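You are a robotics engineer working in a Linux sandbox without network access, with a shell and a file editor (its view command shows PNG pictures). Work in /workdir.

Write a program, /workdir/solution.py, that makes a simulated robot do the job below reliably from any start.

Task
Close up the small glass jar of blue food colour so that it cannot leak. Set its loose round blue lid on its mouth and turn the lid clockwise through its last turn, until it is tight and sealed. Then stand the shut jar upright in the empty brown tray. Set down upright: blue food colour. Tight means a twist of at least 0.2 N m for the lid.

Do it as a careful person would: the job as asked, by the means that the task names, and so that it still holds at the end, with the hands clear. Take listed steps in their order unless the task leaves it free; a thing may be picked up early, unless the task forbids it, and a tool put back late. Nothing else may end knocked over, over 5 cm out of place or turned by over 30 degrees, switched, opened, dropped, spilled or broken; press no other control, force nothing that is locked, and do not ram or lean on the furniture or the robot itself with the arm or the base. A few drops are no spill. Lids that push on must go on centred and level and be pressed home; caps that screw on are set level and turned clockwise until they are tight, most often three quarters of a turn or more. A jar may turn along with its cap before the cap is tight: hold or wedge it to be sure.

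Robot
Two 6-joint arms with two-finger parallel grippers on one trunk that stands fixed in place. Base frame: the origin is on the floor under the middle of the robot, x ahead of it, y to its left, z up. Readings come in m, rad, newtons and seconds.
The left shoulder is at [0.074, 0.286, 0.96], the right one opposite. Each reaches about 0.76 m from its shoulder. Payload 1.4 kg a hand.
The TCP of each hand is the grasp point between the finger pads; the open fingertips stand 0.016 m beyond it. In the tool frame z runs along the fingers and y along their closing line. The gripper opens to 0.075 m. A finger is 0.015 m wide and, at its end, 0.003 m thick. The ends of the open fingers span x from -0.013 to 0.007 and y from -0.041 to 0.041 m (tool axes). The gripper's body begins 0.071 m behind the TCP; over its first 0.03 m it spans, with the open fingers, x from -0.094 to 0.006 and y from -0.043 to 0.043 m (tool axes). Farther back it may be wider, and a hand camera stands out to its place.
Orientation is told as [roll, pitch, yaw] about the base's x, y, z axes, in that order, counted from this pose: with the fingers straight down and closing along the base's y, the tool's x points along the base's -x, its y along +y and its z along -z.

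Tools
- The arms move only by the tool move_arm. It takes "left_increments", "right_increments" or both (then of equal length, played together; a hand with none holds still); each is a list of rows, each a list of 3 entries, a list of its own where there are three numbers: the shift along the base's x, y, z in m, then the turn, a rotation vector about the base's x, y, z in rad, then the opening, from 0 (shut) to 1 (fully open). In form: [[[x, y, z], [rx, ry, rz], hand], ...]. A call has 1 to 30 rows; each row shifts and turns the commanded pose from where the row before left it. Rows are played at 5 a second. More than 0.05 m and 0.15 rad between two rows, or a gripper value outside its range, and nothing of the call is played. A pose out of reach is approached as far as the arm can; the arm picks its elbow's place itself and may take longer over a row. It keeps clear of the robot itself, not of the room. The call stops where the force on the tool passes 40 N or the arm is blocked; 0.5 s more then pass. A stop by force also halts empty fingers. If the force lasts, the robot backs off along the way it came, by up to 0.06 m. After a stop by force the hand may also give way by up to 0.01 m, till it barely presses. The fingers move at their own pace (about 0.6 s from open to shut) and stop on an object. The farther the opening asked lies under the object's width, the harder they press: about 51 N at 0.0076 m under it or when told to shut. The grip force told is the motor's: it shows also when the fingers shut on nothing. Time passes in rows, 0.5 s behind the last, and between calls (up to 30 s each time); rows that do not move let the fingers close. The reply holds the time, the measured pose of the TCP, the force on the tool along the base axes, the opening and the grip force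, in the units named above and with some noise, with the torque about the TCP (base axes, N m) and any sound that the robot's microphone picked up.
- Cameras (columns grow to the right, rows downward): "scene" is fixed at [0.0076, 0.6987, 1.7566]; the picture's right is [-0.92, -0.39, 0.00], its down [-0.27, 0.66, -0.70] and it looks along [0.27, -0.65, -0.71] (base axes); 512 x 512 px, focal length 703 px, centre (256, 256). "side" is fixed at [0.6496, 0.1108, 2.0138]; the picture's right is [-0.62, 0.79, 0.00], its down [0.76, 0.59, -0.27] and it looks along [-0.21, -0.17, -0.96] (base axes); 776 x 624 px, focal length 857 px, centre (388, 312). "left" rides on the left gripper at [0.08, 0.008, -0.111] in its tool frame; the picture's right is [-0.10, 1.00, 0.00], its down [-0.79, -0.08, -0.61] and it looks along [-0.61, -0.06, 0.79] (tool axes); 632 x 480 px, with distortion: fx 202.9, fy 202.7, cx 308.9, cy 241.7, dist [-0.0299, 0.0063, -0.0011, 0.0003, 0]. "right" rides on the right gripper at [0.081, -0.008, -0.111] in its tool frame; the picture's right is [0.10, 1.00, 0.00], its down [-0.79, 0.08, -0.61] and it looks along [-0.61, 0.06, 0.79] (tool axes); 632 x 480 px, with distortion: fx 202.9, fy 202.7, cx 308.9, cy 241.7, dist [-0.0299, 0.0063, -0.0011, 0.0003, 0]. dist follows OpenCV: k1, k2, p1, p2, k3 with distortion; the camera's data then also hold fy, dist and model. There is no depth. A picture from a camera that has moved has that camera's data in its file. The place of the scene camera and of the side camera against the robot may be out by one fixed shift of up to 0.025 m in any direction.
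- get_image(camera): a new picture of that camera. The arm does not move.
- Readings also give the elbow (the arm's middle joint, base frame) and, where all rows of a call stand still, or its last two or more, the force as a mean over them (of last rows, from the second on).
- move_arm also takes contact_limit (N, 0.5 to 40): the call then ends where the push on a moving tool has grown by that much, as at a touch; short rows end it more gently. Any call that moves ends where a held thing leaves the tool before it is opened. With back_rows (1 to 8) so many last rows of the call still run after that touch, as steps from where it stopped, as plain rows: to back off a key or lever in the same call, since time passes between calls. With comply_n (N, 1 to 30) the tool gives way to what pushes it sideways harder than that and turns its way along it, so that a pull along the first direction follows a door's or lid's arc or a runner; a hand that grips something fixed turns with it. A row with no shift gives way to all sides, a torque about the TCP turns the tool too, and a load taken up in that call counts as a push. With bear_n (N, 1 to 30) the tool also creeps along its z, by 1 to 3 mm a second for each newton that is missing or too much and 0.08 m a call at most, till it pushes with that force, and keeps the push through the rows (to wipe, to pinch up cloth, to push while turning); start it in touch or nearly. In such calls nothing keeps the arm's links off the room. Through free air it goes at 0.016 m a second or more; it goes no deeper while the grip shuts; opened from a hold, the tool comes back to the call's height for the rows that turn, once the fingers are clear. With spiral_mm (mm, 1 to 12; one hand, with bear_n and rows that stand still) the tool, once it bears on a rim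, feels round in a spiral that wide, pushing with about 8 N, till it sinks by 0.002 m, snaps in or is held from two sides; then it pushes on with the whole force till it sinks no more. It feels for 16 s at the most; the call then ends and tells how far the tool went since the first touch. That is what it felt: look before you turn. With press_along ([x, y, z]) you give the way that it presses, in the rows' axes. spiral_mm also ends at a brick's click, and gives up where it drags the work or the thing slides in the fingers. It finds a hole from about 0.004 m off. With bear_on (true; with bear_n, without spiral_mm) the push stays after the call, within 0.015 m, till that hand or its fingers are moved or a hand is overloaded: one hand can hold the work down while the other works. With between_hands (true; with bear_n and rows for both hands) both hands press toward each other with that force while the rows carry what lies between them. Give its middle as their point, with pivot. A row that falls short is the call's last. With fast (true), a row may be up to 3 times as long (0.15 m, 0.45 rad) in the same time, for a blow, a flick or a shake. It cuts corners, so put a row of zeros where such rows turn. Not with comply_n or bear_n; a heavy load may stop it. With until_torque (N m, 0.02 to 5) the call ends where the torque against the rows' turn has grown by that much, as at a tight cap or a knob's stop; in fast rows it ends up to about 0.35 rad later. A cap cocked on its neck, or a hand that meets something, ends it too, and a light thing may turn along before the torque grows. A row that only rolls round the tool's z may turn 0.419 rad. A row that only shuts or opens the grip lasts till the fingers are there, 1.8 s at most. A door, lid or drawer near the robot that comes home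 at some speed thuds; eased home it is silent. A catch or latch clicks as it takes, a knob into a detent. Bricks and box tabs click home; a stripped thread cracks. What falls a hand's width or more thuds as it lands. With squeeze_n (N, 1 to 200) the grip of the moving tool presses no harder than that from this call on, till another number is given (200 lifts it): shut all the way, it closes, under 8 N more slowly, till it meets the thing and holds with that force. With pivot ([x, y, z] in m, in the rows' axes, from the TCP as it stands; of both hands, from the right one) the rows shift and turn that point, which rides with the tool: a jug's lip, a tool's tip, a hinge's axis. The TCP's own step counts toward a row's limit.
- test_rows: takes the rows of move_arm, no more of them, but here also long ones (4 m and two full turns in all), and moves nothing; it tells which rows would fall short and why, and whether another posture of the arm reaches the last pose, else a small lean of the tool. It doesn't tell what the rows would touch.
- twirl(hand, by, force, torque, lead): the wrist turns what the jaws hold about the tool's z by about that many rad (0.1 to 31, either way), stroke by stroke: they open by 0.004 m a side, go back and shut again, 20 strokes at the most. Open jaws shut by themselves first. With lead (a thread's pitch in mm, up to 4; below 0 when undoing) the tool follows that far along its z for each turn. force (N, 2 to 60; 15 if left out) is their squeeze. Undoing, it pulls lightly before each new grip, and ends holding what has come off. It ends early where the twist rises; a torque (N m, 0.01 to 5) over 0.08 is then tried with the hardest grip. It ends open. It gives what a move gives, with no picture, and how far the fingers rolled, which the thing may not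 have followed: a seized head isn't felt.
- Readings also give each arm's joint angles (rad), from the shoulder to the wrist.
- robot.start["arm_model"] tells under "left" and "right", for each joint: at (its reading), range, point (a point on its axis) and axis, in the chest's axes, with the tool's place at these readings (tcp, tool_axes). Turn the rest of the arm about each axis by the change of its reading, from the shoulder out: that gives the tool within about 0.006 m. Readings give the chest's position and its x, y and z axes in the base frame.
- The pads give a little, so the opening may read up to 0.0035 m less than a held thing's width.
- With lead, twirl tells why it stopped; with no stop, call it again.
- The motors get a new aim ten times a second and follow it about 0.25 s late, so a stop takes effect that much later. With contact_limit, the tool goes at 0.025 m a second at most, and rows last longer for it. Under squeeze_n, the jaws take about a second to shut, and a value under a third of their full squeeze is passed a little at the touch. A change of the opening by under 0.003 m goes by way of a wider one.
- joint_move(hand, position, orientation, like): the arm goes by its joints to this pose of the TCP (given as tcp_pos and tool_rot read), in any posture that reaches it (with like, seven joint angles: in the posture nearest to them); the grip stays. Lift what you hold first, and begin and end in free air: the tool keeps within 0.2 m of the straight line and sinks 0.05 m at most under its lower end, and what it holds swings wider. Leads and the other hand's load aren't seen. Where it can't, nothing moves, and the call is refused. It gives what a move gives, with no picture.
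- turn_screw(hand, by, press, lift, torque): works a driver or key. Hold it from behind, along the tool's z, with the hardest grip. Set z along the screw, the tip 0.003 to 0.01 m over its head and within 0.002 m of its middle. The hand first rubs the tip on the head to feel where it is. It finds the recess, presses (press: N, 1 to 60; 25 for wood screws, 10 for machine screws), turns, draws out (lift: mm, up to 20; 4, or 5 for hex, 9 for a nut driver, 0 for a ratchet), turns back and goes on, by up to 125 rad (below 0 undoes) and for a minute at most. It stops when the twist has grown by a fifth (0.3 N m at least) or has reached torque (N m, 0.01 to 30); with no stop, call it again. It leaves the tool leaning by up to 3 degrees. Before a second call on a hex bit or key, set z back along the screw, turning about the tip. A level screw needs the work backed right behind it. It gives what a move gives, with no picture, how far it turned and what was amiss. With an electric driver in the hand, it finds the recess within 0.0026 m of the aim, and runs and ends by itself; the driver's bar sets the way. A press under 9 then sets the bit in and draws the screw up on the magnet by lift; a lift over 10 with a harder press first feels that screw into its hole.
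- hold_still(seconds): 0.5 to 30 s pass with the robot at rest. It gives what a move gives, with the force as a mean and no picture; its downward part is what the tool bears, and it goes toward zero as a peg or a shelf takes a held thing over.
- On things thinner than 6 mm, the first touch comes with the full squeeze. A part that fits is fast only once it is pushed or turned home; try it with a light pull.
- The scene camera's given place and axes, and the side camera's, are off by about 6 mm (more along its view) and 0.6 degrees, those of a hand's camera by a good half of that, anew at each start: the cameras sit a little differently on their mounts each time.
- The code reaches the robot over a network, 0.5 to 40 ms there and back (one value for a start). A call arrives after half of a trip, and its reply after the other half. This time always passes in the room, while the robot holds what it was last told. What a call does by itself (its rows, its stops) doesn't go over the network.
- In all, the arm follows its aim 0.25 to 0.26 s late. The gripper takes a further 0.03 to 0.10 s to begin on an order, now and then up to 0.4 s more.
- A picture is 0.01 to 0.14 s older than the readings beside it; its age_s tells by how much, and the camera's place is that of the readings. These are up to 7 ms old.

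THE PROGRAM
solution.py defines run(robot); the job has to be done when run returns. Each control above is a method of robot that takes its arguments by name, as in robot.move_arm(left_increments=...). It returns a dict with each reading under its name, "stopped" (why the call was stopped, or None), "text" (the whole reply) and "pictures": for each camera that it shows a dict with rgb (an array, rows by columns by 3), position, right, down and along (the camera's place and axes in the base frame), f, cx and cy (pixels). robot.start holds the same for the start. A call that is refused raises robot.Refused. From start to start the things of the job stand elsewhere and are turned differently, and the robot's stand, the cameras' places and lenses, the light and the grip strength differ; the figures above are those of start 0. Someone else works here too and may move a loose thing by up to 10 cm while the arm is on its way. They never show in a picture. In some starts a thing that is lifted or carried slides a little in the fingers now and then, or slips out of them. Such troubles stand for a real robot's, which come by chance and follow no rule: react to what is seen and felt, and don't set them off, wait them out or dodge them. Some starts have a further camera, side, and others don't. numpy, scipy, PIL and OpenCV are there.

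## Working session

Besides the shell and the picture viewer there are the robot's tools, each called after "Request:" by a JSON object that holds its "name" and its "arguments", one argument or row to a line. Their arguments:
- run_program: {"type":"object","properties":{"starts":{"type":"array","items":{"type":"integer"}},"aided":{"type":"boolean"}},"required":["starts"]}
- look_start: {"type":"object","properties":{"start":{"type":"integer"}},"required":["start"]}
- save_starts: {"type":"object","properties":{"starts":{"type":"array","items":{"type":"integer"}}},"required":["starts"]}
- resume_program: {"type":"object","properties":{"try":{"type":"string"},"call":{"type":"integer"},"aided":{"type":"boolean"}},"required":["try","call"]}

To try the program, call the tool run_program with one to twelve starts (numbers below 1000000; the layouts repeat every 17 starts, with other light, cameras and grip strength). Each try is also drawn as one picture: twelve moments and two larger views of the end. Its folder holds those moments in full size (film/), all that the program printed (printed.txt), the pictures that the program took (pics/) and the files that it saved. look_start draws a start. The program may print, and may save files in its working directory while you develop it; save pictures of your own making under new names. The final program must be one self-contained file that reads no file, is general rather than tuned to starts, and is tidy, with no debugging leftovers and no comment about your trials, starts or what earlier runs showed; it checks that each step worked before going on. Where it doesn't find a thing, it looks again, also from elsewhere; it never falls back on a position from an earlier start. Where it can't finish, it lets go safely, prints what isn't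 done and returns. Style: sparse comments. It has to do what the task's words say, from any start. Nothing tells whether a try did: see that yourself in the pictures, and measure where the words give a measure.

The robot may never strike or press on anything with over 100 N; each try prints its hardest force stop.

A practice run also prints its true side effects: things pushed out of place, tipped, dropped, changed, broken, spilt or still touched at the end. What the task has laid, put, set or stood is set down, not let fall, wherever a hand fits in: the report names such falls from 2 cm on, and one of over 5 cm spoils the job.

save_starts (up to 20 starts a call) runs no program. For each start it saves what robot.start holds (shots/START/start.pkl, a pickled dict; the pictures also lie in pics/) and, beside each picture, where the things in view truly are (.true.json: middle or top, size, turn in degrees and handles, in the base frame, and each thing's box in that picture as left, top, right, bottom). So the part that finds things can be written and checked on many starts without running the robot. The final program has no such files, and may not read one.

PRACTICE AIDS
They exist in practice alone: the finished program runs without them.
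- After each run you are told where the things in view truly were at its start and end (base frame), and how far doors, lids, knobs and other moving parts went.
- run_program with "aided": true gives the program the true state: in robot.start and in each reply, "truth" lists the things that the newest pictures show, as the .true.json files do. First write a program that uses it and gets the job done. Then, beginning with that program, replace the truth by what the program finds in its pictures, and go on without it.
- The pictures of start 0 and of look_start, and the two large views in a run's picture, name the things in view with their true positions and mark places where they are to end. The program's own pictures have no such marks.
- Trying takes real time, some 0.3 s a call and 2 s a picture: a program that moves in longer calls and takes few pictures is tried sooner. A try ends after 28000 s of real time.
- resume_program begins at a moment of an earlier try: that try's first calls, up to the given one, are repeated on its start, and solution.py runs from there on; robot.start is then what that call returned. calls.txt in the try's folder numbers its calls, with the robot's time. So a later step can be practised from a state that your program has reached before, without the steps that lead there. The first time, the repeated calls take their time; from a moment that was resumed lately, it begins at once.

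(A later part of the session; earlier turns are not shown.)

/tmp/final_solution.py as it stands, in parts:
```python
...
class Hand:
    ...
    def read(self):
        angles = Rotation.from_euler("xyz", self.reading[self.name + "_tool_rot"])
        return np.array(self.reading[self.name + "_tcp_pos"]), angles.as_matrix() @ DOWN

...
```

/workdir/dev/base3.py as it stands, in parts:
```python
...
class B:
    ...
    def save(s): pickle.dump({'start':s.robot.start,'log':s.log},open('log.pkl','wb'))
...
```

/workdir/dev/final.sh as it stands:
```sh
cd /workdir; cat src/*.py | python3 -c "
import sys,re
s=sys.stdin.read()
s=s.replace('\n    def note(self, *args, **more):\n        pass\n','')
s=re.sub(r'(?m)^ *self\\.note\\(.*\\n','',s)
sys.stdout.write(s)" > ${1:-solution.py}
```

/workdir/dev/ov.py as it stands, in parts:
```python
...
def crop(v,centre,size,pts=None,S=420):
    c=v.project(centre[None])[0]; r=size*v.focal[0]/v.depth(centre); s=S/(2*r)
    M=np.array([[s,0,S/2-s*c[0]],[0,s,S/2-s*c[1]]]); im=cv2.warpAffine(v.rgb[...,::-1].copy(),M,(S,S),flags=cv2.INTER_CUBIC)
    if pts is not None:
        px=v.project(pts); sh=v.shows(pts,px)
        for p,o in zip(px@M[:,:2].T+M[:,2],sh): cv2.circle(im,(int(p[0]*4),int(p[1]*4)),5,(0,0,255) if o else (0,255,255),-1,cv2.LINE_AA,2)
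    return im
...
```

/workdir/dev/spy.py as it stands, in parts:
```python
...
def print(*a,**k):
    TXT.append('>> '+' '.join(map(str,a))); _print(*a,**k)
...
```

```bash
cd /workdir && cp /tmp/final_solution.py solution.py && cat runs/028_start170015/printed.txt; wc -l runs/028_start170015/calls.txt runs/029_start170015/calls.txt; head -c 1500 runs/028_start170015/calls.txt; echo; cat runs/029_start170015/notes.txt | cut -c1-220
```

```text
  340 runs/028_start170015/calls.txt
  391 runs/029_start170015/calls.txt
  731 total
1 0.1 s get_image
2 0.1 s get_image
3 1.2 s hold_still
4 1.3 s get_image
5 2.3 s hold_still
6 2.3 s get_image
7 5.7 s move_arm
8 8.9 s move_arm
9 8.9 s get_image
10 8.9 s get_image
11 10.0 s hold_still
12 10.0 s get_image
13 12.5 s move_arm
14 13.5 s hold_still
15 13.6 s get_image
16 15.6 s move_arm
17 16.6 s hold_still
18 16.6 s get_image
19 20.0 s move_arm
20 21.1 s hold_still
21 21.1 s get_image
22 23.5 s move_arm
23 24.5 s hold_still
24 24.5 s get_image
25 26.5 s move_arm
26 27.5 s hold_still
27 27.6 s get_image
28 30.9 s move_arm
29 47.1 s move_arm
30 47.1 s test_rows
31 50.9 s move_arm
32 51.9 s hold_still
33 51.9 s get_image
34 52.1 s get_image
35 52.2 s get_image
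36 52.5 s test_rows
37 55.4 s move_arm
38 56.4 s hold_still
39 56.5 s get_image
40 58.2 s move_arm
41 59.7 s move_arm
42 60.4 s move_arm
43 61.3 s move_arm
44 62.0 s move_arm
45 62.7 s move_arm
46 64.2 s move_arm
47 64.9 s move_arm
48 66.1 s move_arm
49 66.8 s move_arm
50 67.6 s move_arm
51 68.4 s move_arm
52 69.1 s move_arm
53 70.1 s hold_still
54 70.2 s get_image
55 71.5 s move_arm
56 72.2 s move_arm
57 72.9 s move_arm
58 73.7 s move_arm
59 74.6 s move_arm
60 76.3 s move_arm
61 77.4 s hold_still
62 77.4 s get_image
63 78.7 s move_arm
64 79.5 s move_arm
65 80.2 s move_arm
66 81.0 s move_arm
67 82.7 s move_arm
68 83.7 s hold_still
69 83.8 s get_image
70 85.5 s move_arm
71 86.6 s hold_still
72 86.6 s get_image
73 87.6 s move_arm
74 88.4 s move_arm
75 89.1 s move_arm
76 89.8 s move_arm
77 90.6 s move_arm
78 91.
31 #28 tray middle=[432. 146. 760.] | J [712  30 810] y155 t0 L [622 -71 769] y-45 t0
31 #28 find j foot=[714.  30. 760.] worth=0.32 score=0.68 | J [712  30 810] y155 t0 L [622 -71 769] y-45 t0
31 #28 lid_on t=[714.2  30.3 841.5] ax[-2.4 -2.2] f0.69 like=0.00 | J [712  30 810] y155 t0 L [622 -71 769] y-45 t0
31 #28 find l foot=[624. -72. 760.] worth=0.48 score=0.80 | J [712  30 810] y155 t0 L [622 -71 769] y-45 t0
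31 #28 find l foot=[626. -75. 760.] worth=0.33 score=0.26 | J [712  30 810] y155 t0 L [622 -71 769] y-45 t0
31 #28 seating m=(0 None None None None) | J [712  30 810] y155 t0 L [622 -71 769] y-45 t0
31 #28 shift jar m=(0.72 l-22/62 l+11/62 [521. -45. 760.] 0.01) | J [712  30 810] y155 t0 L [622 -71 769] y-45 t0
50 #35 confirm jar foot=[714.  30. 760.] worth=0.30 n=3 | J [712  30 810] y155 t0 L [622 -71 769] y-45 t0
50 #35 confirm lid foot=[624. -72. 760.] worth=0.43 n=3 | J [712  30 810] y155 t0 L [622 -71 769] y-45 t0
54 #39 confirm jar foot=[713.  31. 760.] worth=0.42 n=1 | J [712  30 810] y155 t0 L [622 -71 769] y-45 t0
54 #39 confirm lid foot=[623. -70. 760.] worth=0.47 n=1 | J [712  30 810] y155 t0 L [622 -71 769] y-45 t0
62 #46 took jar gap=42.20 foot=[714.  31. 760.] | J [712  30 810] y155 t0 L [622 -71 769] y-45 t0
67 #53 sight t=[713.3  30.6 763.7] ax[ 1.1 -0.6] f0.73 was=[711.  32. 765.] gap=42.20 | J [710  30 814] y154 t1 L [622 -71 769] y-45 t0
75 #61 sight t=[658.4   2.7 759.6] ax[-1.   0.6] f0.38 was=[655.   5. 780.] gap=41.60 | J [654   7 811] y164 t5 L [622 -71 769] y-45 t0
82 #69 sight t=[582.7 -23.9 759.3] ax[-1.   0.5] f0.63 was=[578. -25. 780.] gap=41.60 | J [576 -23 811] y177 t5 L [622 -71 769] y-45 t0
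>> Looking again, as the jar has slipped in the fingers.
85 #75 sight t=[578.2 -21.5 760.8] ax[-0.4 -1.7] f0.70 was=[582. -24. 759.] gap=41.60 | J [576 -23 811] y177 t5 L [622 -71 769] y-45 t0
85 #75 tray middle=[432. 148. 760.] | J [576 -23 811] y177 t5 L [622 -71 769] y-45 t0
85 #75 aside place=[578. -21. 760.] | J [576 -23 811] y177 t5 L [622 -71 769] y-45 t0
89 #79 down foot=[580. -23. 760.] | J [577 -25 811] y177 t4 L [622 -71 769] y-45 t0
96 #89 tray middle=[432. 146. 760.] | J [578 -22 810] y177 t0 L [622 -71 769] y-45 t0
96 #89 find j foot=[579. -22. 760.] worth=0.31 score=0.53 | J [578 -22 810] y177 t0 L [622 -71 769] y-45 t0
96 #89 find j foot=[575. -28. 760.] worth=0.05 score=0.28 | J [578 -22 810] y177 t0 L [622 -71 769] y-45 t0
96 #89 lid_on t=[581.7 -17.  842.7] ax[-0.5 -2.1] f0.49 like=0.24 | J [578 -22 810] y177 t0 L [622 -71 769] y-45 t0
96 #89 find l foot=[624. -72. 760.] worth=0.46 score=0.75 | J [578 -22 810] y177 t0 L [622 -71 769] y-45 t0
103 #91 seating m=(0.37 r+82/51 r+28/51 [579. -22. 860.] 0.12) | J [578 -22 810] y177 t0 L [622 -71 769] y-45 t0
103 #91 shift jar m=(0.76 r+28/48 r+29/48 [521. -45. 760.] 0.01) | J [578 -22 810] y177 t0 L [622 -71 769] y-45 t0
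110 #98 confirm jar foot=[579. -23. 760.] worth=0.42 n=2 | J [578 -22 810] y177 t0 L [622 -71 769] y-45 t0
110 #98 confirm lid foot=[624. -72. 760.] worth=0.50 n=2 | J [578 -22 810] y177 t0 L [622 -71 769] y-45 t0
114 #102 confirm jar foot=[579. -23. 760.] worth=0.44 n=1 | J [578 -22 810] y177 t0 L [622 -71 769] y-45 t0
114 #102 confirm lid foot=[623. -72. 760.] worth=0.50 n=1 | J [578 -22 810] y177 t0 L [622 -71 769] y-45 t0
120 #107 took jar gap=42.20 foot=[579. -23. 760.] | J [578 -22 810] y177 t0 L [622 -71 769] y-45 t0
125 #114 sight t=[577.1 -23.6 767.5] ax[0.7 0.1] f0.88 was=[577. -23. 768.] gap=42.20 | J [576 -22 818] y177 t1 L [622 -71 769] y-45 t0
128 #117 sight t=[528.3 -44.1 766.6] ax[0.8 0.6] f0.89 was=[528. -44. 767.] gap=42.20 | J [528 -42 817] y177 t1 L [622 -71 769] y-45 t0
132 #123 sight t=[520.4 -46.1 769. ] ax[0.4 0.4] f0.90 was=[520. -46. 769.] gap=42.20 | J [519 -45 819] y177 t0 L [622 -71 769] y-45 t0
138 #130 down foot=[525. -44. 759.] | J [523 -42 810] y177 t1 L [622 -71 769] y-45 t0
143 #138 confirm jar foot=[524. -43. 760.] worth=0.31 n=3 | J [524 -42 810] y177 t0 L [622 -71 769] y-45 t0
143 #138 confirm lid foot=[624. -72. 760.] worth=0.45 n=3 | J [524 -42 810] y177 t0 L [622 -71 769] y-45 t0
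148 #140 seating m=(0.82 r+70/42 r+29/42 [524. -43. 860.] 0.12) | J [524 -42 810] y177 t0 L [622 -71 769] y-45 t0
153 #147 confirm jar foot=[525. -43. 760.] worth=0.36 n=2 | J [524 -42 810] y177 t0 L [622 -71 769] y-45 t0
153 #147 confirm lid foot=[623. -72. 760.] worth=0.50 n=2 | J [524 -42 810] y177 t0 L [622 -71 769] y-45 t0
157 #151 confirm jar foot=[526. -45. 760.] worth=0.28 n=1 | J [524 -42 810] y177 t0 L [622 -71 769] y-45 t0
157 #151 confirm lid foot=[623. -73. 760.] worth=0.50 n=1 | J [524 -42 810] y177 t0 L [622 -71 769] y-45 t0
163 #156 took lid gap=38.10 foot=[623. -73. 760.] | J [524 -42 810] y177 t0 L [624 -71 769] y-45 t0
170 #165 confirm jar foot=[523. -45. 760.] worth=0.20 n=3 | J [524 -42 810] y177 t0 L [503 -57 915] y-86 t1
170 #165 sight t=[502.1 -59.7 907.1] ax[-0.3 -0.1] f1.00 was=[501. -60. 906.] gap=38.10 | J [524 -42 810] y177 t0 L [503 -57 915] y-86 t1
178 #173 confirm jar foot=[525. -43. 760.] worth=0.40 n=2 | J [524 -42 810] y177 t0 L [524 -45 875] y-86 t0
178 #173 sight t=[525.9 -45.  866.2] ax[-0.2 -1.1] f0.96 was=[524. -47. 867.] gap=38.10 | J [524 -42 810] y177 t0 L [524 -45 875] y-86 t0
183 #179 probe depth=[0.8 0.  1.7] | J [524 -42 810] y177 t0 L [524 -41 871] y-85 t1
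184 #180 probe depth=[ 0.7 -0.1 -0.2] | J [524 -42 810] y177 t0 L [524 -41 869] y-85 t1
185 #181 probe depth=[-0.6  0.2 -3.5] | J [524 -42 810] y177 t0 L [523 -42 866] y-85 t1
185 #182 probe depth=[ 0.2  0.3 -5.4] | J [524 -42 810] y177 t0 L [524 -42 864] y-85 t1
192 #190 lid_on t=[525.6 -43.  848.6] ax[-0.6  0.3] f0.99 like=1.00 | J [524 -42 810] y177 t0 L [524 -42 857] y-85 t0
198 #194 capping c=(0.70 r+77/84 l-56/44) | J [524 -42 810] y177 t0 L [524 -42 857] y-85 t0
204 #201 confirm jar foot=[525. -43. 760.] worth=0.36 n=2 | J [524 -42 810] y177 t0 L [524 -42 857] y-85 t0
211 #207 confirm jar foot=[525. -46. 760.] worth=0.29 n=1 | J [524 -42 810] y177 t0 L [524 -42 857] y-85 t0
217 #212 took jar gap=41.60 foot=[526. -47. 760.] | J [526 -42 810] y178 t0 L [526 -42 858] y-85 t0
222 #216 lid_on t=[526.7 -41.5 849.9] ax[0.8 0.9] f1.00 like=1.00 | J [526 -42 810] y178 t0 L [526 -42 858] y-85 t0
223 #218 sweep a=l-24/44 b=l-88/44 | J [526 -42 810] y178 t0 L [526 -42 858] y-85 t0
232 #224 took lid gap=38.10 foot=[527. -41. 848.] | J [526 -42 810] y178 t0 L [526 -42 858] y-84 t0
240 #233 turn turned=63.18 twist=0.08 T=0.08 | J [526 -42 810] y179 t0 L [526 -43 857] y-147 t0
249 #239 took lid gap=38.10 foot=[527. -41. 848.] | J [526 -42 810] y179 t0 L [526 -43 857] y-147 t0
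257 #248 turn turned=126.61 twist=0.10 T=0.08 | J [526 -42 810] y179 t0 L [526 -42 856] y149 t0
266 #254 took lid gap=38.10 foot=[527. -41. 848.] | J [526 -42 810] y179 t0 L [526 -43 856] y149 t0
274 #263 turn turned=190.01 twist=0.08 T=0.17 | J [526 -42 810] y179 t1 L [526 -43 855] y86 t1
284 #271 took lid gap=38.10 foot=[527. -41. 848.] | J [526 -42 810] y179 t1 L [526 -43 856] y86 t1
293 #280 turn turned=252.95 twist=0.17 T=0.20 | J [526 -42 810] y179 t1 L [526 -43 855] y23 t1
302 #288 took lid gap=38.10 foot=[527. -40. 848.] | J [527 -42 810] y179 t0 L [526 -42 855] y23 t0
304 #290 turn turned=255.47 twist=0.28 T=0.30 | J [527 -42 810] y179 t0 L [527 -42 855] y21 t0
304 #291 turn turned=259.29 twist=0.29 T=0.36 | J [527 -42 810] y179 t0 L [527 -42 855] y17 t0
306 #292 turn turned=262.86 twist=0.33 T=0.40 | J [527 -42 810] y179 t0 L [527 -42 855] y14 t0
306 #293 turn turned=266.64 twist=0.37 T=0.42 | J [527 -42 810] y179 t0 L [527 -42 855] y10 t0
307 #294 turn turned=270.68 twist=0.45 T=0.47 | J [527 -42 810] y179 t0 L [527 -42 855] y6 t0
308 #295 turn turned=270.97 twist=0.69 T=0.73 | J [527 -42 810] y179 t0 L [527 -42 855] y6 t0
323 #310 confirm jar foot=[529. -43. 760.] worth=0.26 n=3 | J [527 -42 810] y179 t0 L [527 -42 854] y6 t0
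329 #312 shift jar m=(0.90 r+29/48 r+50/48 [432. 146. 763.] 0.03) | J [527 -42 810] y179 t0 L [527 -42 854] y6 t0
334 #319 confirm jar foot=[528. -43. 760.] worth=0.41 n=2 | J [527 -42 810] y179 t0 L [527 -42 854] y6 t0
339 #324 confirm jar foot=[529. -43. 760.] worth=0.29 n=1 | J [527 -42 810] y179 t0 L [527 -42 854] y6 t0
345 #329 took jar gap=42.20 foot=[529. -42. 760.] | J [527 -42 810] y179 t0 L [527 -42 855] y7 t0
349 #334 sight t=[529.7 -41.2 790. ] ax[0.2 0.1] f0.69 was=[528. -42. 791.] gap=42.20 | J [527 -42 842] y179 t0 L [527 -42 886] y7 t0
352 #337 sight t=[504.8   2.6 794.7] ax[-0.   0.1] f0.66 was=[505.   2. 795.] gap=42.20 | J [502   1 846] y-176 t0 L [502   1 891] y12 t0
352 #339 tray middle=[432. 148. 760.] | J [502   1 846] y-176 t0 L [502   1 891] y12 t0
354 #342 sight t=[496.8  14.4 794.2] ax[0.3 0.4] f0.71 was=[497.  14. 794.] gap=42.20 | J [495  14 845] y-174 t0 L [495  14 889] y13 t0
356 #345 sight t=[492.8  27.8 793.3] ax[0.1 0.2] f0.70 was=[492.  28. 794.] gap=42.20 | J [491  26 845] y-173 t0 L [491  26 889] y14 t0
358 #348 sight t=[487.4  40.7 795. ] ax[-0.2 -0.3] f0.74 was=[488.  41. 795.] gap=42.20 | J [485  39 847] y-172 t0 L [484  38 891] y16 t0
360 #351 sight t=[479.8  49.5 793.9] ax[0.4 0.3] f0.70 was=[480.  49. 794.] gap=42.20 | J [477  48 845] y-170 t0 L [478  48 890] y17 t0
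362 #354 sight t=[474.6  64.5 794.9] ax[-0.3 -0.3] f0.74 was=[475.  65. 795.] gap=42.20 | J [472  63 847] y-169 t0 L [472  63 891] y19 t0
364 #357 sight t=[466.2  73.7 794.2] ax[0.3 0.3] f0.72 was=[467.  74. 794.] gap=42.20 | J [464  73 846] y-167 t0 L [465  73 890] y20 t0
366 #360 sight t=[461.   87.  794.3] ax[0.  0.2] f0.71 was=[460.  86. 794.] gap=42.20 | J [458  86 846] y-166 t0 L [458  86 891] y21 t0
369 #363 sight t=[430.2 144.9 793.2] ax[0.4 0.2] f0.71 was=[430. 145. 793.] gap=42.20 | J [428 143 845] y-159 t0 L [428 143 889] y28 t0
369 #365 tray middle=[432. 148. 760.] | J [428 143 845] y-159 t0 L [428 143 889] y28 t0
378 #375 down foot=[436. 152. 761.] | J [433 149 813] y-159 t1 L [432 149 858] y28 t1
383 #383 confirm jar foot=[434. 150. 763.] worth=0.30 n=3 | J [433 150 813] y-159 t0 L [433 150 857] y28 t0
390 #391 tray middle=[432. 146. 760.] | J [433 150 813] y-159 t0 L [433 150 857] y28 t0
390 #391 find j foot=[434. 150. 763.] worth=0.33 score=0.71 | J [433 150 813] y-159 t0 L [433 150 857] y28 t0
>> DONE 390.2 391 turned 271 J [433 150 813] y-159 t0 L [433 150 857] y28 t0
```

```bash
cd /workdir && ls src && grep -n "def \|^class " solution.py | sed -n 1,200p
```

```text
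a_head.py
b_arm.py
c_shape.py
d_see.py
e_find.py
f_plan.py
g_scene.py
h_job.py
z_run.py
30:class Trouble(Exception):
34:def rot(vector):
38:def rotvec(matrix):
42:def about(axis, angle):
53:def aimed(heading, tilt):
58:def level(heading):
62:def heading_of(axes):
66:def at(place, height):
70:def wrap(angle):
74:class Kinematics:
77:    def __init__(self, start, name):
99:    def wrist_angles(turn, axes):
104:    def solve(self, place, axes):
116:    def forward(self, q):
129:    def jacobian(self, q, point):
133:    def room(self, q):
139:    def bearing(self, place):
143:class Hand:
153:    def __init__(self, robot, name, reading):
163:    def read(self):
167:    def refresh(self):
171:    def pose(self):
175:    def gap(self):
179:    def q(self):
182:    def carried(self):
187:    def joints(self, place, axes):
190:    def pose_at(self, q):
194:    def error_model(self, poses):
204:    def calibrate(self, told, offsets):
213:    def bearing_load(self, q, push=None):
220:    def rows(self, poses):
224:    def allows(self, path):
229:    def send(self, targets, push=None):
246:    def follow(self, path, push=None):
261:    def lower(self, reach):
272:    def line(self, place, axes=None, speed=0.12):
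280:    def route(self, poses):
289:    def settle(self, place, axes, within=0.0015, tries=6):
303:    def aim(self, place, within=0.0004):
320:    def relax(self):
324:    def grip(self, opening, squeeze=200):
334:def hand_balls():
357:def body(arm, place, axes, gap):
366:def upper_arm(arm, q):
371:def box_distance(points, half):
376:def can_distance(points, place, radius, height):
386:def cell(points):
390:def sample(image, pixels, how=cv2.INTER_LINEAR):
395:def blur(image, sigma):
399:def ramp(value, low, high):
403:def tamed(error):
408:def disc(radius):
412:class View:
415:    def __init__(self, picture, hand=None):
438:    def remount(self, mount):
442:    def project(self, points, place=None, axes=None):
451:    def rays(self, pixels):
457:    def offsets(self, place, axes):
464:    def depth(self, points):
467:    def hide(self, centres, radii):
477:    def shows(self, points, pixels):
480:    def ortho(self, image, height=0.0):
489:    def coverage(self):
493:    def texture(self):
501:def peak(scores):
510:class Cloth:
513:    def __init__(self, views):
526:    def grow(self, seed, views):
536:    def fuse(self):
554:    def match(self, view, reach, half=12):
570:    def search(self, view):
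580:        def agreement(turn):
598:    def register(self, view, reaches=(8, 4), slack=(0.002, 0.007), tolerance=1.5, least=6):
603:        def errors(x):
623:    def adjust(self):
633:        def errors(x):
657:def edges(image, pixels, normals, reach, signed=False):
667:def across(view, points, tangents):
674:def find_mount(hand, views):
710:def outline(view, shape, foot, axis):
731:def seek(views, shape, foot, offsets, axis=UP):
744:def square(reach, step=0.0015):
749:def trace(views, shape, foot, slack, axis=UP, reaches=(3.5, 2, 1.5)):
753:    def errors(x):
776:def share(view, image, foot, rings):
786:def likeness(views, shape, foot):
796:def rate(views, shape, traced):
801:def examine(views, shape, foot, reach):
806:def vote(views, tests, radius):
822:def jar_votes(views):
827:def lid_votes(views):
831:def behind_jar(views, jar):
841:def best_cell(scores):
845:def find_tray(views, allowed):
855:    def best(turns):
869:def find_edge(views):
878:    def best(turns, width):
898:def way_out(axes):
903:class Grasp(namedtuple("Grasp", "hand heading tilt height")):
906:    def pose(self, foot, away=0.0):
911:    def turned(self, angle):
915:def jar_at(foot):
919:def lid_at(foot):
928:class Planner:
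931:    def __init__(self, hands, edge, bare):
935:    def to_tray(self, points):
939:    def off_tray(self, points):
942:    def inside(self, place):
946:    def ground(self, place):
949:    def vacate(self, cans):
953:    def inland(self, points):
956:    def by_edge(self, depth, along):
960:    def other_body(self, hand):
964:    def margin(self, hand, pose, gap, cans, other=None):
979:    def best_grasp(self, hand, grip, foot, cans, aways=(0, 0.035, 0.07)):
993:    def carry(self, take, give, start, goal, lift):
999:    def carry_margin(self, take, give, thing, goal, lift, cans):
1009:    def move(self, thing, grips, goals, cans, worth=lambda goal: 1, lifts=(0.012, OVER_RIM)):
1030:    def seating(self, jar, lid):
1043:    def capping(self, jar):
1067:    def sweep(self, middle, lid):
1081:    def raised(hand, place, axes, rise):
1090:    def drawn_back(hand):
1098:    def route(self, hand, pose, cans, least=0):
1115:    def lookout(self, hand, target, heading, cans):
1126:    def side_view(self, hand, mouth, heading, cans):
1137:    def is_free(self, place, radius, cans):
1144:    def places(self, depths, radius, cans, near):
1151:    def in_tray(self):
1163:class Scene:
1166:    def __init__(self, robot):
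1177:    def other(self, hand):
1180:    def cans(self):
1184:    def shape(self, name):
1187:    def travel(self, hand, pose, cans=None):
1192:    def mirrored(hand, x, y, z, heading, tilt):
1196:    def park_pose(self, hand):
1199:    def park(self, hand):
1203:    def park_both(self):
1212:    def masked(self, view):
1222:    def picture(self, camera):
1225:    def look(self, hand, register=True):
1234:    def adopt(view):
1237:    def overview(self):
1249:    def survey(self):
1277:    def scan(self, hand):
1287:    def workspace(self):
1291:    def lid_on_jar(self, views):
1297:    def pick_out(self, views, shape, votes, allowed):
1310:    def identify(self, views, least=0.15):
1336:    def locate(self):
1346:    def confirm(self, views, name):
1366:    def check(self, hand, wide=True):
1379:    def tray_has_moved(self, views):
1389:    def sight(self, hand, views):
1413:class Job(Scene):
1416:    def take(self, grasp, name, squeeze):
1430:    def close_on(self, grasp, name, foot, squeeze):
1439:    def check_grip(self, hand):
1444:    def release(self, hand):
1454:    def holding(grasp, foot):
1461:    def hover(self, grasp, foot, within=0.003):
1465:    def set_down(self, hand):
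1472:    def watch_load(self, grasp, foot):
1483:    def shift_thing(self, move, name):
1507:    def jar_aside(self, hand):
1527:    def lid_aside(self, hand):
1538:    def make_room(self):
1551:    def fetch_lid(self):
1564:    def seat(self, hand):
1595:    def slip_on(self, hand, mouth):
1607:    def stroke(self, first, last, lid, holder):
1633:    def tighten(self):
1675:    def stand_in_tray(self):
1684:    def done(self):
1687:    def advance(self):
1698:    def let_go(self):
1713:    def work(self):
1735:    def give_up(self):
1737:        def lay_lid_down():
1752:def run(robot):
```

```bash
cd /workdir && sed -n 120,260p runs/028_start170015/calls.txt | paste - - - - | column -t | cut -c1-170; sed -n 1607,1683p solution.py
```

```text
    def stroke(self, first, last, lid, holder):
        """Grip the lid and turn it from one grasp to the other; says whether it came tight."""
        hand, span = first.hand, last.heading - first.heading
        hand.grip(REGRIP)
        hand.follow([hand.joints(*first.turned(turn).pose(lid))
                     for turn in np.linspace(wrap(heading_of(hand.pose[1]) - first.heading), 0, 12)])
        hand.settle(*first.pose(lid))
        self.close_on(first, "lid", lid, SQUEEZE["lid"])
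        push = -(8 if self.turned < rad(100) else 4) * UP * (span < 0)
        hand.follow([hand.joints(*first.pose(lid))] * 2, push)
        angle, twist, tight = 0.0, FIRM * (self.turned > rad(230)), False
        while angle < abs(span) - 0.01 and not tight:
            step = min(rad(8 if twist < 0.17 else 4 if twist < 0.4 else 1.5), abs(span) - angle)
            before = heading_of(hand.pose[1])
            grasps = [first.turned(np.sign(span) * (angle + part * step)) for part in (0.5, 1)]
            hand.follow([hand.joints(*grasp.pose(lid)) for grasp in grasps], push)
            angle += step
            twist = (hand.reading[hand.name + "_ft_torque"][2] - hand.reading[holder.name + "_ft_torque"][2]) / 2
            self.turned += wrap(before - heading_of(hand.pose[1]))
            self.firmly = self.firmly + step if twist > FIRM else max(self.firmly - step, 0)
            # A twist that stays firm without growing means that the lid is home and a grip is slipping.
            tight = twist >= TIGHT or self.firmly > rad(28)
        hand.relax()
        hand.held = None
        return tight

    def tighten(self):
        """Hold the jar with one hand and turn the lid tight with the other."""
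        self.park_both()
        planner, plan = self.planner, self.planner.capping(self.jar)
        if plan.margin < 0.4:
            move = planner.move(jar_at(self.jar), JAR_GRIPS, planner.places(NEAR_EDGE, JAR_R, [], self.jar), [],
                                lambda goal: planner.capping(goal).margin)
            if (move.margin > 0 and planner.capping(move.goal).margin > plan.margin + 0.15
                    and (plan.margin < 0.15 or norm(move.goal - self.jar) > 0.015)):
                return self.shift_thing(move, "jar")
        if not plan.hold:
            raise Trouble("there is no place where both hands reach the jar")
        holder, hand = plan.hold.hand, plan.turn.hand
        self.take(plan.hold, "jar", SQUEEZE["jar"])
        self.jar = at(holder.carried(), 0)
        self.travel(hand, plan.turn.pose(self.jar + SEATED * UP, 0.05))
        views = [self.look(hand)]
        found = self.lid_on_jar(views)
        if found.worth < 0.15:
            found = self.lid_on_jar(views + self.overview())
        if found.worth < 0.15:
            raise Trouble("the lid is not on the jar")
        lid = at(found.foot, SEATED)
        hand.grip(REGRIP)
        first, last = planner.sweep(plan.turn, lid)
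        hand.line(*plan.turn.pose(lid), speed=0.05)
        stuck, limit, self.firmly = False, self.turned + rad(600), 0.0
        while not stuck and self.turned < limit:
            stuck = self.stroke(first, last, lid, holder)
        self.tight = stuck and self.turned > rad(180)
        if stuck and not self.tight:
            for _ in range(int(self.turned / (first.heading - last.heading)) + 2):
                self.stroke(last, first, lid, holder)
            self.turned = 0.0
        self.release(hand)
        self.park(hand)
        self.jar = at(holder.carried(), 0)
        self.release(holder)
        if not self.tight:
            raise Trouble("the lid did not come tight in its last turn")
        self.check(holder)

    def stand_in_tray(self):
        self.park_both()
        move = self.planner.move(jar_at(self.jar), JAR_GRIPS, self.planner.in_tray(), [], lifts=(OVER_RIM,))
        if not move.take:
            raise Trouble("neither hand can bring the jar to the tray")
        self.shift_thing(move, "jar")
        self.park_both()
        self.locate()
bash: column: command not found
```

View /workdir/runs/028_start170015/film.png

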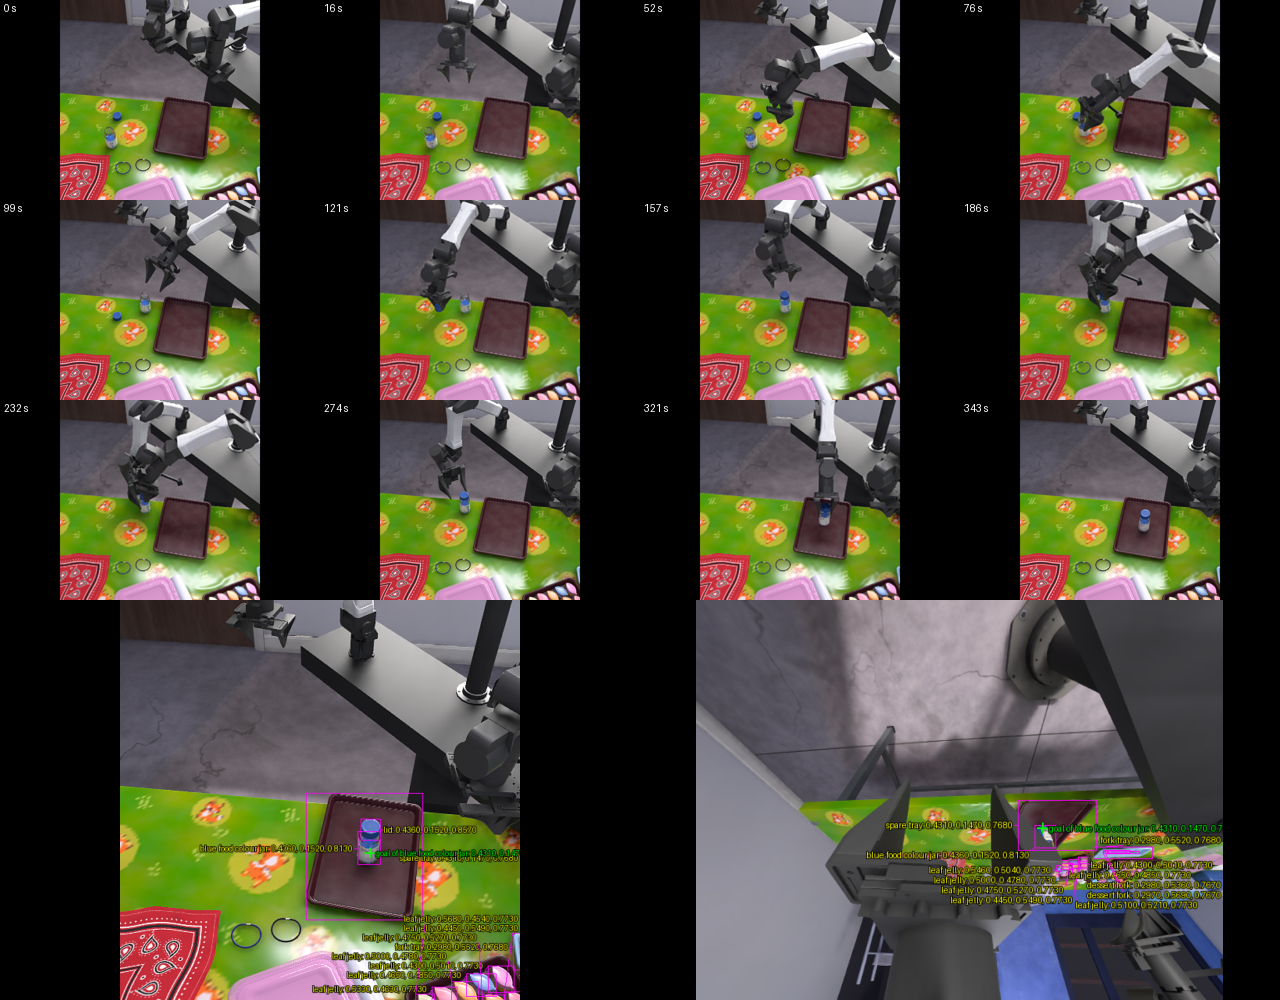

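```bash
cd /workdir && awk '$2>150 && $2<162' runs/028_start170015/calls.txt | tr '\n' ';'; echo; echo; awk '$2>235 && $2<275' runs/028_start170015/calls.txt | tr '\n' ';'
cat > solution.py <<'E'
def run(robot):
    s = robot.start
    print('t', s.get('time_s'), 'Tz L', s.get('left_ft_torque'), 'R', s.get('right_ft_torque'))
    for x in (s, robot.get_image(camera='scene')):
        for t in x.get('truth', []):
            if t['name'] in ('lid', 'blue food colour jar'):
                print(t['name'], t['centre'], t['yaw'], t['tilt'])
E
```

```text
143 151.8 s move_arm;144 152.7 s move_arm;145 152.7 s test_rows;146 156.1 s move_arm;147 157.1 s hold_still;148 157.1 s get_image;149 157.3 s get_image;150 157.3 s get_image;151 157.6 s test_rows;152 157.7 s test_rows;153 157.8 s test_rows;

220 235.3 s move_arm;221 236.2 s move_arm;222 237.1 s move_arm;223 238.1 s move_arm;224 239.0 s move_arm;225 239.9 s move_arm;226 240.9 s move_arm;227 241.8 s move_arm;228 242.8 s move_arm;229 243.5 s move_arm;230 245.3 s move_arm;231 248.2 s move_arm;232 249.0 s move_arm;233 249.8 s move_arm;234 250.6 s move_arm;235 251.7 s move_arm;236 252.4 s move_arm;237 253.3 s move_arm;238 254.3 s move_arm;239 255.2 s move_arm;240 256.2 s move_arm;241 257.3 s move_arm;242 258.2 s move_arm;243 259.2 s move_arm;244 259.9 s move_arm;245 260.6 s move_arm;246 262.4 s move_arm;247 263.4 s move_arm;248 265.3 s move_arm;249 265.4 s test_rows;250 268.7 s move_arm;251 269.4 s move_arm;252 270.4 s move_arm;253 271.3 s move_arm;254 273.0 s move_arm;255 274.1 s hold_still;256 274.1 s get_image;257 274.2 s get_image;258 274.2 s get_image;259 274.6 s test_rows;
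```

Request:
{"name": "resume_program", "arguments": {
  "try": "028_start170015",
  "call": 150,
  "aided": true
}}

```text
start 170015: the program ran to its end; ended at 157 s after 1 calls; force stops 0; side effects: none; picture: runs/030_start170015/film.png
truly, at the start (base frame, m): blue food colour jar middle [0.712, 0.03, 0.81], turned 155.0 degrees; rack tray top [0.431, 0.147, 0.763], turned 131.0 degrees; spare tray middle [0.431, 0.147, 0.768], turned 131.0 degrees; lid middle [0.622, -0.071, 0.769], turned -45.0 degrees; leaf jelly middle [0.43, 0.501, 0.773]; leaf jelly middle [0.465, 0.485, 0.773]; hair tie crimp middle [0.653, 0.165, 0.762], turned -45.0 degrees; dessert fork middle [0.298, 0.536, 0.767], turned -43.0 degrees; leaf jelly middle [0.5, 0.478, 0.773]; hair tie middle [0.67, 0.182, 0.762]
truly, at the end (base frame, m): blue food colour jar middle [0.501, -0.029, 0.81], turned -171.0 degrees; rack tray top [0.431, 0.147, 0.763], turned 131.0 degrees; lid middle [0.501, -0.029, 0.857], turned -35.0 degrees; spare tray middle [0.431, 0.147, 0.768], turned 131.0 degrees; leaf jelly middle [0.43, 0.501, 0.773]; hair tie crimp middle [0.653, 0.165, 0.762], turned -45.0 degrees; leaf jelly middle [0.465, 0.485, 0.773]; dessert fork middle [0.298, 0.536, 0.767], turned -43.0 degrees; leaf jelly middle [0.5, 0.478, 0.773]; hair tie crimp middle [0.719, 0.128, 0.762], turned -45.0 degrees; fork tray middle [0.298, 0.552, 0.768], turned -44.0 degrees; hair tie middle [0.67, 0.182, 0.762]; leaf jelly middle [0.533, 0.463, 0.773]; leaf jelly middle [0.475, 0.527, 0.773]; leaf jelly middle [0.445, 0.549, 0.773]; dessert fork middle [0.297, 0.569, 0.767], turned 137.0 degrees
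t 157.3 Tz L [-0.03, -0.05, 0.03] R [-0.06, -0.01, -0.03]
blue food colour jar [0.501, -0.029, 0.81] -171.0 0
lid [0.501, -0.029, 0.857] -35.0 0
blue food colour jar [0.501, -0.029, 0.81] -171.0 0
lid [0.501, -0.029, 0.857] -35.0 0
```

Request:
{"name": "resume_program", "arguments": {
  "try": "028_start170015",
  "call": 244,
  "aided": true
}}

```text
start 170015: the program ran to its end; ended at 260 s after 1 calls; force stops 0; side effects: colour blue is still touched; colour blue/cap is still touched; picture: runs/031_start170015/film.png
truly, at the start (base frame, m): blue food colour jar middle [0.712, 0.03, 0.81], turned 155.0 degrees; rack tray top [0.431, 0.147, 0.763], turned 131.0 degrees; spare tray middle [0.431, 0.147, 0.768], turned 131.0 degrees; lid middle [0.622, -0.071, 0.769], turned -45.0 degrees; leaf jelly middle [0.43, 0.501, 0.773]; leaf jelly middle [0.465, 0.485, 0.773]; hair tie crimp middle [0.653, 0.165, 0.762], turned -45.0 degrees; dessert fork middle [0.298, 0.536, 0.767], turned -43.0 degrees; leaf jelly middle [0.5, 0.478, 0.773]; hair tie middle [0.67, 0.182, 0.762]
truly, at the end (base frame, m): blue food colour jar middle [0.503, -0.028, 0.81], turned -174.0 degrees; rack tray top [0.431, 0.147, 0.763], turned 131.0 degrees; lid middle [0.504, -0.028, 0.855], turned 52.0 degrees; spare tray middle [0.431, 0.147, 0.768], turned 131.0 degrees; hair tie crimp middle [0.653, 0.165, 0.762], turned -45.0 degrees; hair tie crimp middle [0.719, 0.128, 0.762], turned -45.0 degrees; hair tie middle [0.67, 0.182, 0.762]; hair tie middle [0.735, 0.144, 0.762]; tall cup middle [0.634, 0.364, 0.783], turned 156.0 degrees
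t 259.9 Tz L [0.11, -0.17, 0.12] R [-0.16, 0.19, -0.04]
blue food colour jar [0.503, -0.028, 0.81] -174.0 1
lid [0.504, -0.028, 0.855] 52.0 1
blue food colour jar [0.503, -0.028, 0.81] -174.0 1
lid [0.504, -0.028, 0.855] 52.0 1
```

Request:
{"name": "resume_program", "arguments": {
  "try": "028_start170015",
  "call": 243,
  "aided": true
}}

```text
start 170015: the program ran to its end; ended at 259 s after 1 calls; force stops 0; side effects: colour blue is still touched; colour blue/cap is still touched; picture: runs/032_start170015/film.png
truly, at the start (base frame, m): blue food colour jar middle [0.712, 0.03, 0.81], turned 155.0 degrees; rack tray top [0.431, 0.147, 0.763], turned 131.0 degrees; spare tray middle [0.431, 0.147, 0.768], turned 131.0 degrees; lid middle [0.622, -0.071, 0.769], turned -45.0 degrees; leaf jelly middle [0.43, 0.501, 0.773]; leaf jelly middle [0.465, 0.485, 0.773]; hair tie crimp middle [0.653, 0.165, 0.762], turned -45.0 degrees; dessert fork middle [0.298, 0.536, 0.767], turned -43.0 degrees; leaf jelly middle [0.5, 0.478, 0.773]; hair tie middle [0.67, 0.182, 0.762]
truly, at the end (base frame, m): blue food colour jar middle [0.503, -0.028, 0.81], turned -174.0 degrees; rack tray top [0.431, 0.147, 0.763], turned 131.0 degrees; lid middle [0.504, -0.028, 0.855], turned 51.0 degrees; spare tray middle [0.431, 0.147, 0.768], turned 131.0 degrees; hair tie crimp middle [0.653, 0.165, 0.762], turned -45.0 degrees; hair tie crimp middle [0.719, 0.128, 0.762], turned -45.0 degrees; hair tie middle [0.67, 0.182, 0.762]; hair tie middle [0.735, 0.144, 0.762]; tall cup middle [0.634, 0.364, 0.783], turned 156.0 degrees
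t 259.2 Tz L [-0.02, -0.11, 0.8] R [-0.03, 0.03, -0.56]
blue food colour jar [0.503, -0.028, 0.81] -174.0 1
lid [0.504, -0.028, 0.855] 51.0 1
blue food colour jar [0.503, -0.028, 0.81] -174.0 1
lid [0.504, -0.028, 0.855] 51.0 1
```

```bash
cd /workdir && sh dev/final.sh && md5sum solution.py /tmp/final_solution.py && cmp solution.py runs/028_start170015/solution.py && echo same-as-tested && python3 -c "import ast;ast.parse(open('solution.py').read());print('ok')" && grep -n "truth\|open(\|pickle\|note(" solution.py; grep -n "^TIGHT\|FIRM\b.*=" solution.py | head -3
```

```text
2833efe2af6206822b84e281d9117392  solution.py
2833efe2af6206822b84e281d9117392  /tmp/final_solution.py
same-as-tested
ok
1409:FIRM, TIGHT, JAR_WEIGHT = 0.27, 0.6, 1.4
```

Request:
{"name": "run_program", "arguments": {
  "starts": [280001,391234,502468,613579,724680]
}}

```text
start 280001: the program ran to its end; ended at 329 s after 336 calls; force stops 0; side effects: none; picture: runs/033_start280001/film.png
truly, at the start (base frame, m): blue food colour jar middle [0.553, -0.057, 0.81], turned 92.0 degrees; rack tray top [0.296, 0.173, 0.763], turned 27.0 degrees; spare tray middle [0.296, 0.173, 0.768], turned 27.0 degrees; lid middle [0.658, -0.177, 0.769], turned -45.0 degrees; dessert fork middle [0.334, 0.43, 0.767], turned -43.0 degrees; leaf jelly middle [0.465, 0.395, 0.773]; fork tray middle [0.333, 0.446, 0.768], turned -44.0 degrees; leaf jelly middle [0.5, 0.379, 0.773]
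truly, at the end (base frame, m): blue food colour jar middle [0.298, 0.179, 0.813], turned 128.0 degrees; rack tray top [0.296, 0.173, 0.763], turned 27.0 degrees; lid middle [0.298, 0.179, 0.857], turned 94.0 degrees; dessert fork middle [0.334, 0.43, 0.767], turned -43.0 degrees; fork tray middle [0.333, 0.446, 0.768], turned -44.0 degrees; dessert fork middle [0.333, 0.463, 0.767], turned 137.0 degrees; leaf jelly middle [0.465, 0.395, 0.773]; spare tray middle [0.296, 0.173, 0.768], turned 27.0 degrees; leaf jelly middle [0.5, 0.379, 0.773]; leaf jelly middle [0.481, 0.443, 0.773]; leaf jelly middle [0.51, 0.421, 0.773]; leaf jelly middle [0.536, 0.372, 0.773]; rose jelly middle [0.371, 0.557, 0.773]; leaf jelly middle [0.545, 0.415, 0.773]; blossom jelly middle [0.503, 0.488, 0.771]; leaf jelly middle [0.569, 0.357, 0.773]

start 391234: the program ran to its end; ended at 381 s after 386 calls; force stops 0; side effects: none; picture: runs/033_start391234/film.png
truly, at the start (base frame, m): blue food colour jar middle [0.509, 0.064, 0.81], turned -63.0 degrees; rack tray top [0.228, 0.177, 0.763], turned -118.0 degrees; spare tray middle [0.228, 0.177, 0.768], turned -118.0 degrees; lid middle [0.552, -0.141, 0.769], turned -45.0 degrees; leaf jelly middle [0.394, 0.414, 0.773]; leaf jelly middle [0.359, 0.43, 0.773]; leaf jelly middle [0.43, 0.408, 0.773]; leaf jelly middle [0.463, 0.393, 0.773]; tall cup middle [0.563, 0.293, 0.783], turned 156.0 degrees; leaf jelly middle [0.497, 0.384, 0.773]; dessert fork middle [0.228, 0.465, 0.767], turned -43.0 degrees; leaf jelly middle [0.404, 0.456, 0.773]; hair tie middle [0.599, 0.111, 0.762]; leaf jelly middle [0.439, 0.451, 0.773]; leaf jelly middle [0.375, 0.478, 0.773]; leaf jelly middle [0.475, 0.434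, 0.773]
truly, at the end (base frame, m): blue food colour jar middle [0.227, 0.185, 0.813], turned 26.0 degrees; rack tray top [0.228, 0.177, 0.763], turned -118.0 degrees; lid middle [0.227, 0.185, 0.857], turned 156.0 degrees; leaf jelly middle [0.359, 0.43, 0.773]; leaf jelly middle [0.394, 0.414, 0.773]; leaf jelly middle [0.43, 0.408, 0.773]; leaf jelly middle [0.404, 0.456, 0.773]; leaf jelly middle [0.463, 0.393, 0.773]; leaf jelly middle [0.375, 0.478, 0.773]; leaf jelly middle [0.439, 0.451, 0.773]; dessert fork middle [0.228, 0.465, 0.767], turned -43.0 degrees; leaf jelly middle [0.497, 0.384, 0.773]; leaf jelly middle [0.475, 0.434, 0.773]; spare tray middle [0.228, 0.177, 0.768], turned -118.0 degrees; fork tray middle [0.227, 0.482, 0.768], turned -44.0 degrees; dessert fork middle [0.226, 0.498, 0.767], turned 137.0 degrees
Looking again, as the jar has slipped in the fingers.
Looking again, as the jar has slipped in the fingers.

start 502468: the program ran to its end; ended at 333 s after 350 calls; force stops 0; side effects: none; picture: runs/033_start502468/film.png
truly, at the start (base frame, m): blue food colour jar middle [0.464, -0.175, 0.81], turned -22.0 degrees; rack tray top [0.289, 0.168, 0.763], turned -132.0 degrees; spare tray middle [0.289, 0.168, 0.768], turned -132.0 degrees; dessert fork middle [0.298, 0.395, 0.767], turned -43.0 degrees; leaf jelly middle [0.43, 0.359, 0.773]; leaf jelly middle [0.465, 0.344, 0.773]; lid middle [0.622, -0.212, 0.769], turned -45.0 degrees; fork tray middle [0.298, 0.411, 0.768], turned -44.0 degrees; leaf jelly middle [0.5, 0.337, 0.773]; dessert fork middle [0.297, 0.427, 0.767], turned 137.0 degrees; leaf jelly middle [0.533, 0.322, 0.773]; leaf jelly middle [0.475, 0.385, 0.773]; leaf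 jelly middle [0.445, 0.407, 0.773]; leaf jelly middle [0.568, 0.313, 0.773]; tall cup middle [0.634, 0.222, 0.783], turned 156.0 degrees; hair tie crimp middle [0.653, 0.024, 0.762], turned -45.0 degrees
truly, at the end (base frame, m): blue food colour jar middle [0.295, 0.169, 0.813], turned 23.0 degrees; rack tray top [0.289, 0.168, 0.763], turned -132.0 degrees; lid middle [0.295, 0.169, 0.857], turned 99.0 degrees; dessert fork middle [0.298, 0.395, 0.767], turned -43.0 degrees; fork tray middle [0.298, 0.411, 0.768], turned -44.0 degrees; leaf jelly middle [0.43, 0.359, 0.773]; dessert fork middle [0.297, 0.427, 0.767], turned 137.0 degrees; leaf jelly middle [0.465, 0.344, 0.773]; leaf jelly middle [0.445, 0.407, 0.773]; leaf jelly middle [0.475, 0.385, 0.773]; leaf jelly middle [0.5, 0.337, 0.773]; spare tray middle [0.289, 0.168, 0.768], turned -132.0 degrees; blossom jelly middle [0.467, 0.452, 0.771]; leaf jelly middle [0.51, 0.38, 0.773]; rose jelly middle [0.336, 0.522, 0.773]; leaf jelly middle [0.533, 0.322, 0.773]

start 613579: the program ran to its end; ended at 337 s after 336 calls; force stops 0; side effects: none; picture: runs/033_start613579/film.png
truly, at the start (base frame, m): blue food colour jar middle [0.712, 0.031, 0.81], turned 155.0 degrees; rack tray top [0.431, 0.147, 0.763], turned 131.0 degrees; spare tray middle [0.431, 0.147, 0.768], turned 131.0 degrees; leaf jelly middle [0.465, 0.485, 0.773]; leaf jelly middle [0.43, 0.501, 0.773]; leaf jelly middle [0.5, 0.479, 0.773]; leaf jelly middle [0.533, 0.464, 0.773]; hair tie crimp middle [0.653, 0.166, 0.762], turned -45.0 degrees; tall cup middle [0.634, 0.364, 0.783], turned 156.0 degrees; lid middle [0.622, -0.07, 0.769], turned -45.0 degrees; dessert fork middle [0.298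, 0.536, 0.767], turned -43.0 degrees; leaf jelly middle [0.567, 0.455, 0.773]; hair tie middle [0.67, 0.182, 0.762]; leaf jelly middle [0.475, 0.527, 0.773]; fork tray middle [0.298, 0.553, 0.768], turned -44.0 degrees; leaf jelly middle [0.445, 0.549, 0.773]
truly, at the end (base frame, m): blue food colour jar middle [0.433, 0.152, 0.813], turned -155.0 degrees; rack tray top [0.431, 0.147, 0.763], turned 131.0 degrees; lid middle [0.433, 0.152, 0.857], turned 20.0 degrees; leaf jelly middle [0.43, 0.501, 0.773]; leaf jelly middle [0.465, 0.485, 0.773]; spare tray middle [0.431, 0.147, 0.768], turned 131.0 degrees; dessert fork middle [0.298, 0.536, 0.767], turned -43.0 degrees; leaf jelly middle [0.5, 0.479, 0.773]; fork tray middle [0.298, 0.553, 0.768], turned -44.0 degrees; leaf jelly middle [0.533, 0.464, 0.773]; leaf jelly middle [0.475, 0.527, 0.773]; leaf jelly middle [0.445, 0.549, 0.773]; dessert fork middle [0.297, 0.569, 0.767], turned 137.0 degrees; leaf jelly middle [0.51, 0.522, 0.773]; leaf jelly middle [0.567, 0.455, 0.773]; leaf jelly middle [0.546, 0.504, 0.773]

start 724680: the program ran to its end; ended at 345 s after 352 calls; force stops 0; side effects: none; picture: runs/033_start724680/film.png
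truly, at the start (base frame, m): blue food colour jar middle [0.552, -0.165, 0.81], turned -92.0 degrees; rack tray top [0.32, 0.11, 0.763], turned -124.0 degrees; spare tray middle [0.32, 0.11, 0.768], turned -124.0 degrees; lid middle [0.622, -0.212, 0.769], turned -45.0 degrees; dessert fork middle [0.298, 0.395, 0.767], turned -43.0 degrees; leaf jelly middle [0.43, 0.359, 0.773]; leaf jelly middle [0.465, 0.344, 0.773]; fork tray middle [0.298, 0.411, 0.768], turned -44.0 degrees; leaf jelly middle [0.5, 0.337, 0.773]; leaf jelly middle [0.533, 0.322, 0.773]; dessert fork middle [0.297, 0.427, 0.767], turned 137.0 degrees; leaf jelly middle [0.475, 0.385, 0.773]; hair tie crimp middle [0.653, 0.024, 0.762], turned -45.0 degrees
truly, at the end (base frame, m): blue food colour jar middle [0.323, 0.114, 0.813], turned -59.0 degrees; rack tray top [0.32, 0.11, 0.763], turned -124.0 degrees; dessert fork middle [0.298, 0.395, 0.767], turned -43.0 degrees; fork tray middle [0.298, 0.411, 0.768], turned -44.0 degrees; leaf jelly middle [0.43, 0.359, 0.773]; lid middle [0.323, 0.114, 0.857], turned 85.0 degrees; dessert fork middle [0.297, 0.427, 0.767], turned 137.0 degrees; leaf jelly middle [0.465, 0.344, 0.773]; leaf jelly middle [0.445, 0.407, 0.773]; leaf jelly middle [0.475, 0.385, 0.773]; leaf jelly middle [0.5, 0.337, 0.773]; blossom jelly middle [0.467, 0.452, 0.771]; leaf jelly middle [0.51, 0.38, 0.773]; rose jelly middle [0.336, 0.522, 0.773]; leaf jelly middle [0.533, 0.322, 0.773]; blossom jelly middle [0.508, 0.433, 0.771]
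```

```bash
cd /workdir && python3 -c "
from PIL import Image
import glob
fs=sorted(glob.glob('runs/033_*/film.png'))
out=Image.new('RGB',(1200,800))
for i,f in enumerate(fs):
    out.paste(Image.open(f).convert('RGB').crop((120,600,520,1000)),(400*(i%3),400*(i//3)))
out.save('v/end033.png')"; md5sum solution.py; grep -l . runs/02[78]_*/printed.txt runs/033_*/printed.txt | xargs grep -c slipped
```

```text
2833efe2af6206822b84e281d9117392  solution.py
runs/027_start170000/printed.txt:1
runs/027_start170004/printed.txt:1
runs/033_start391234/printed.txt:2
```

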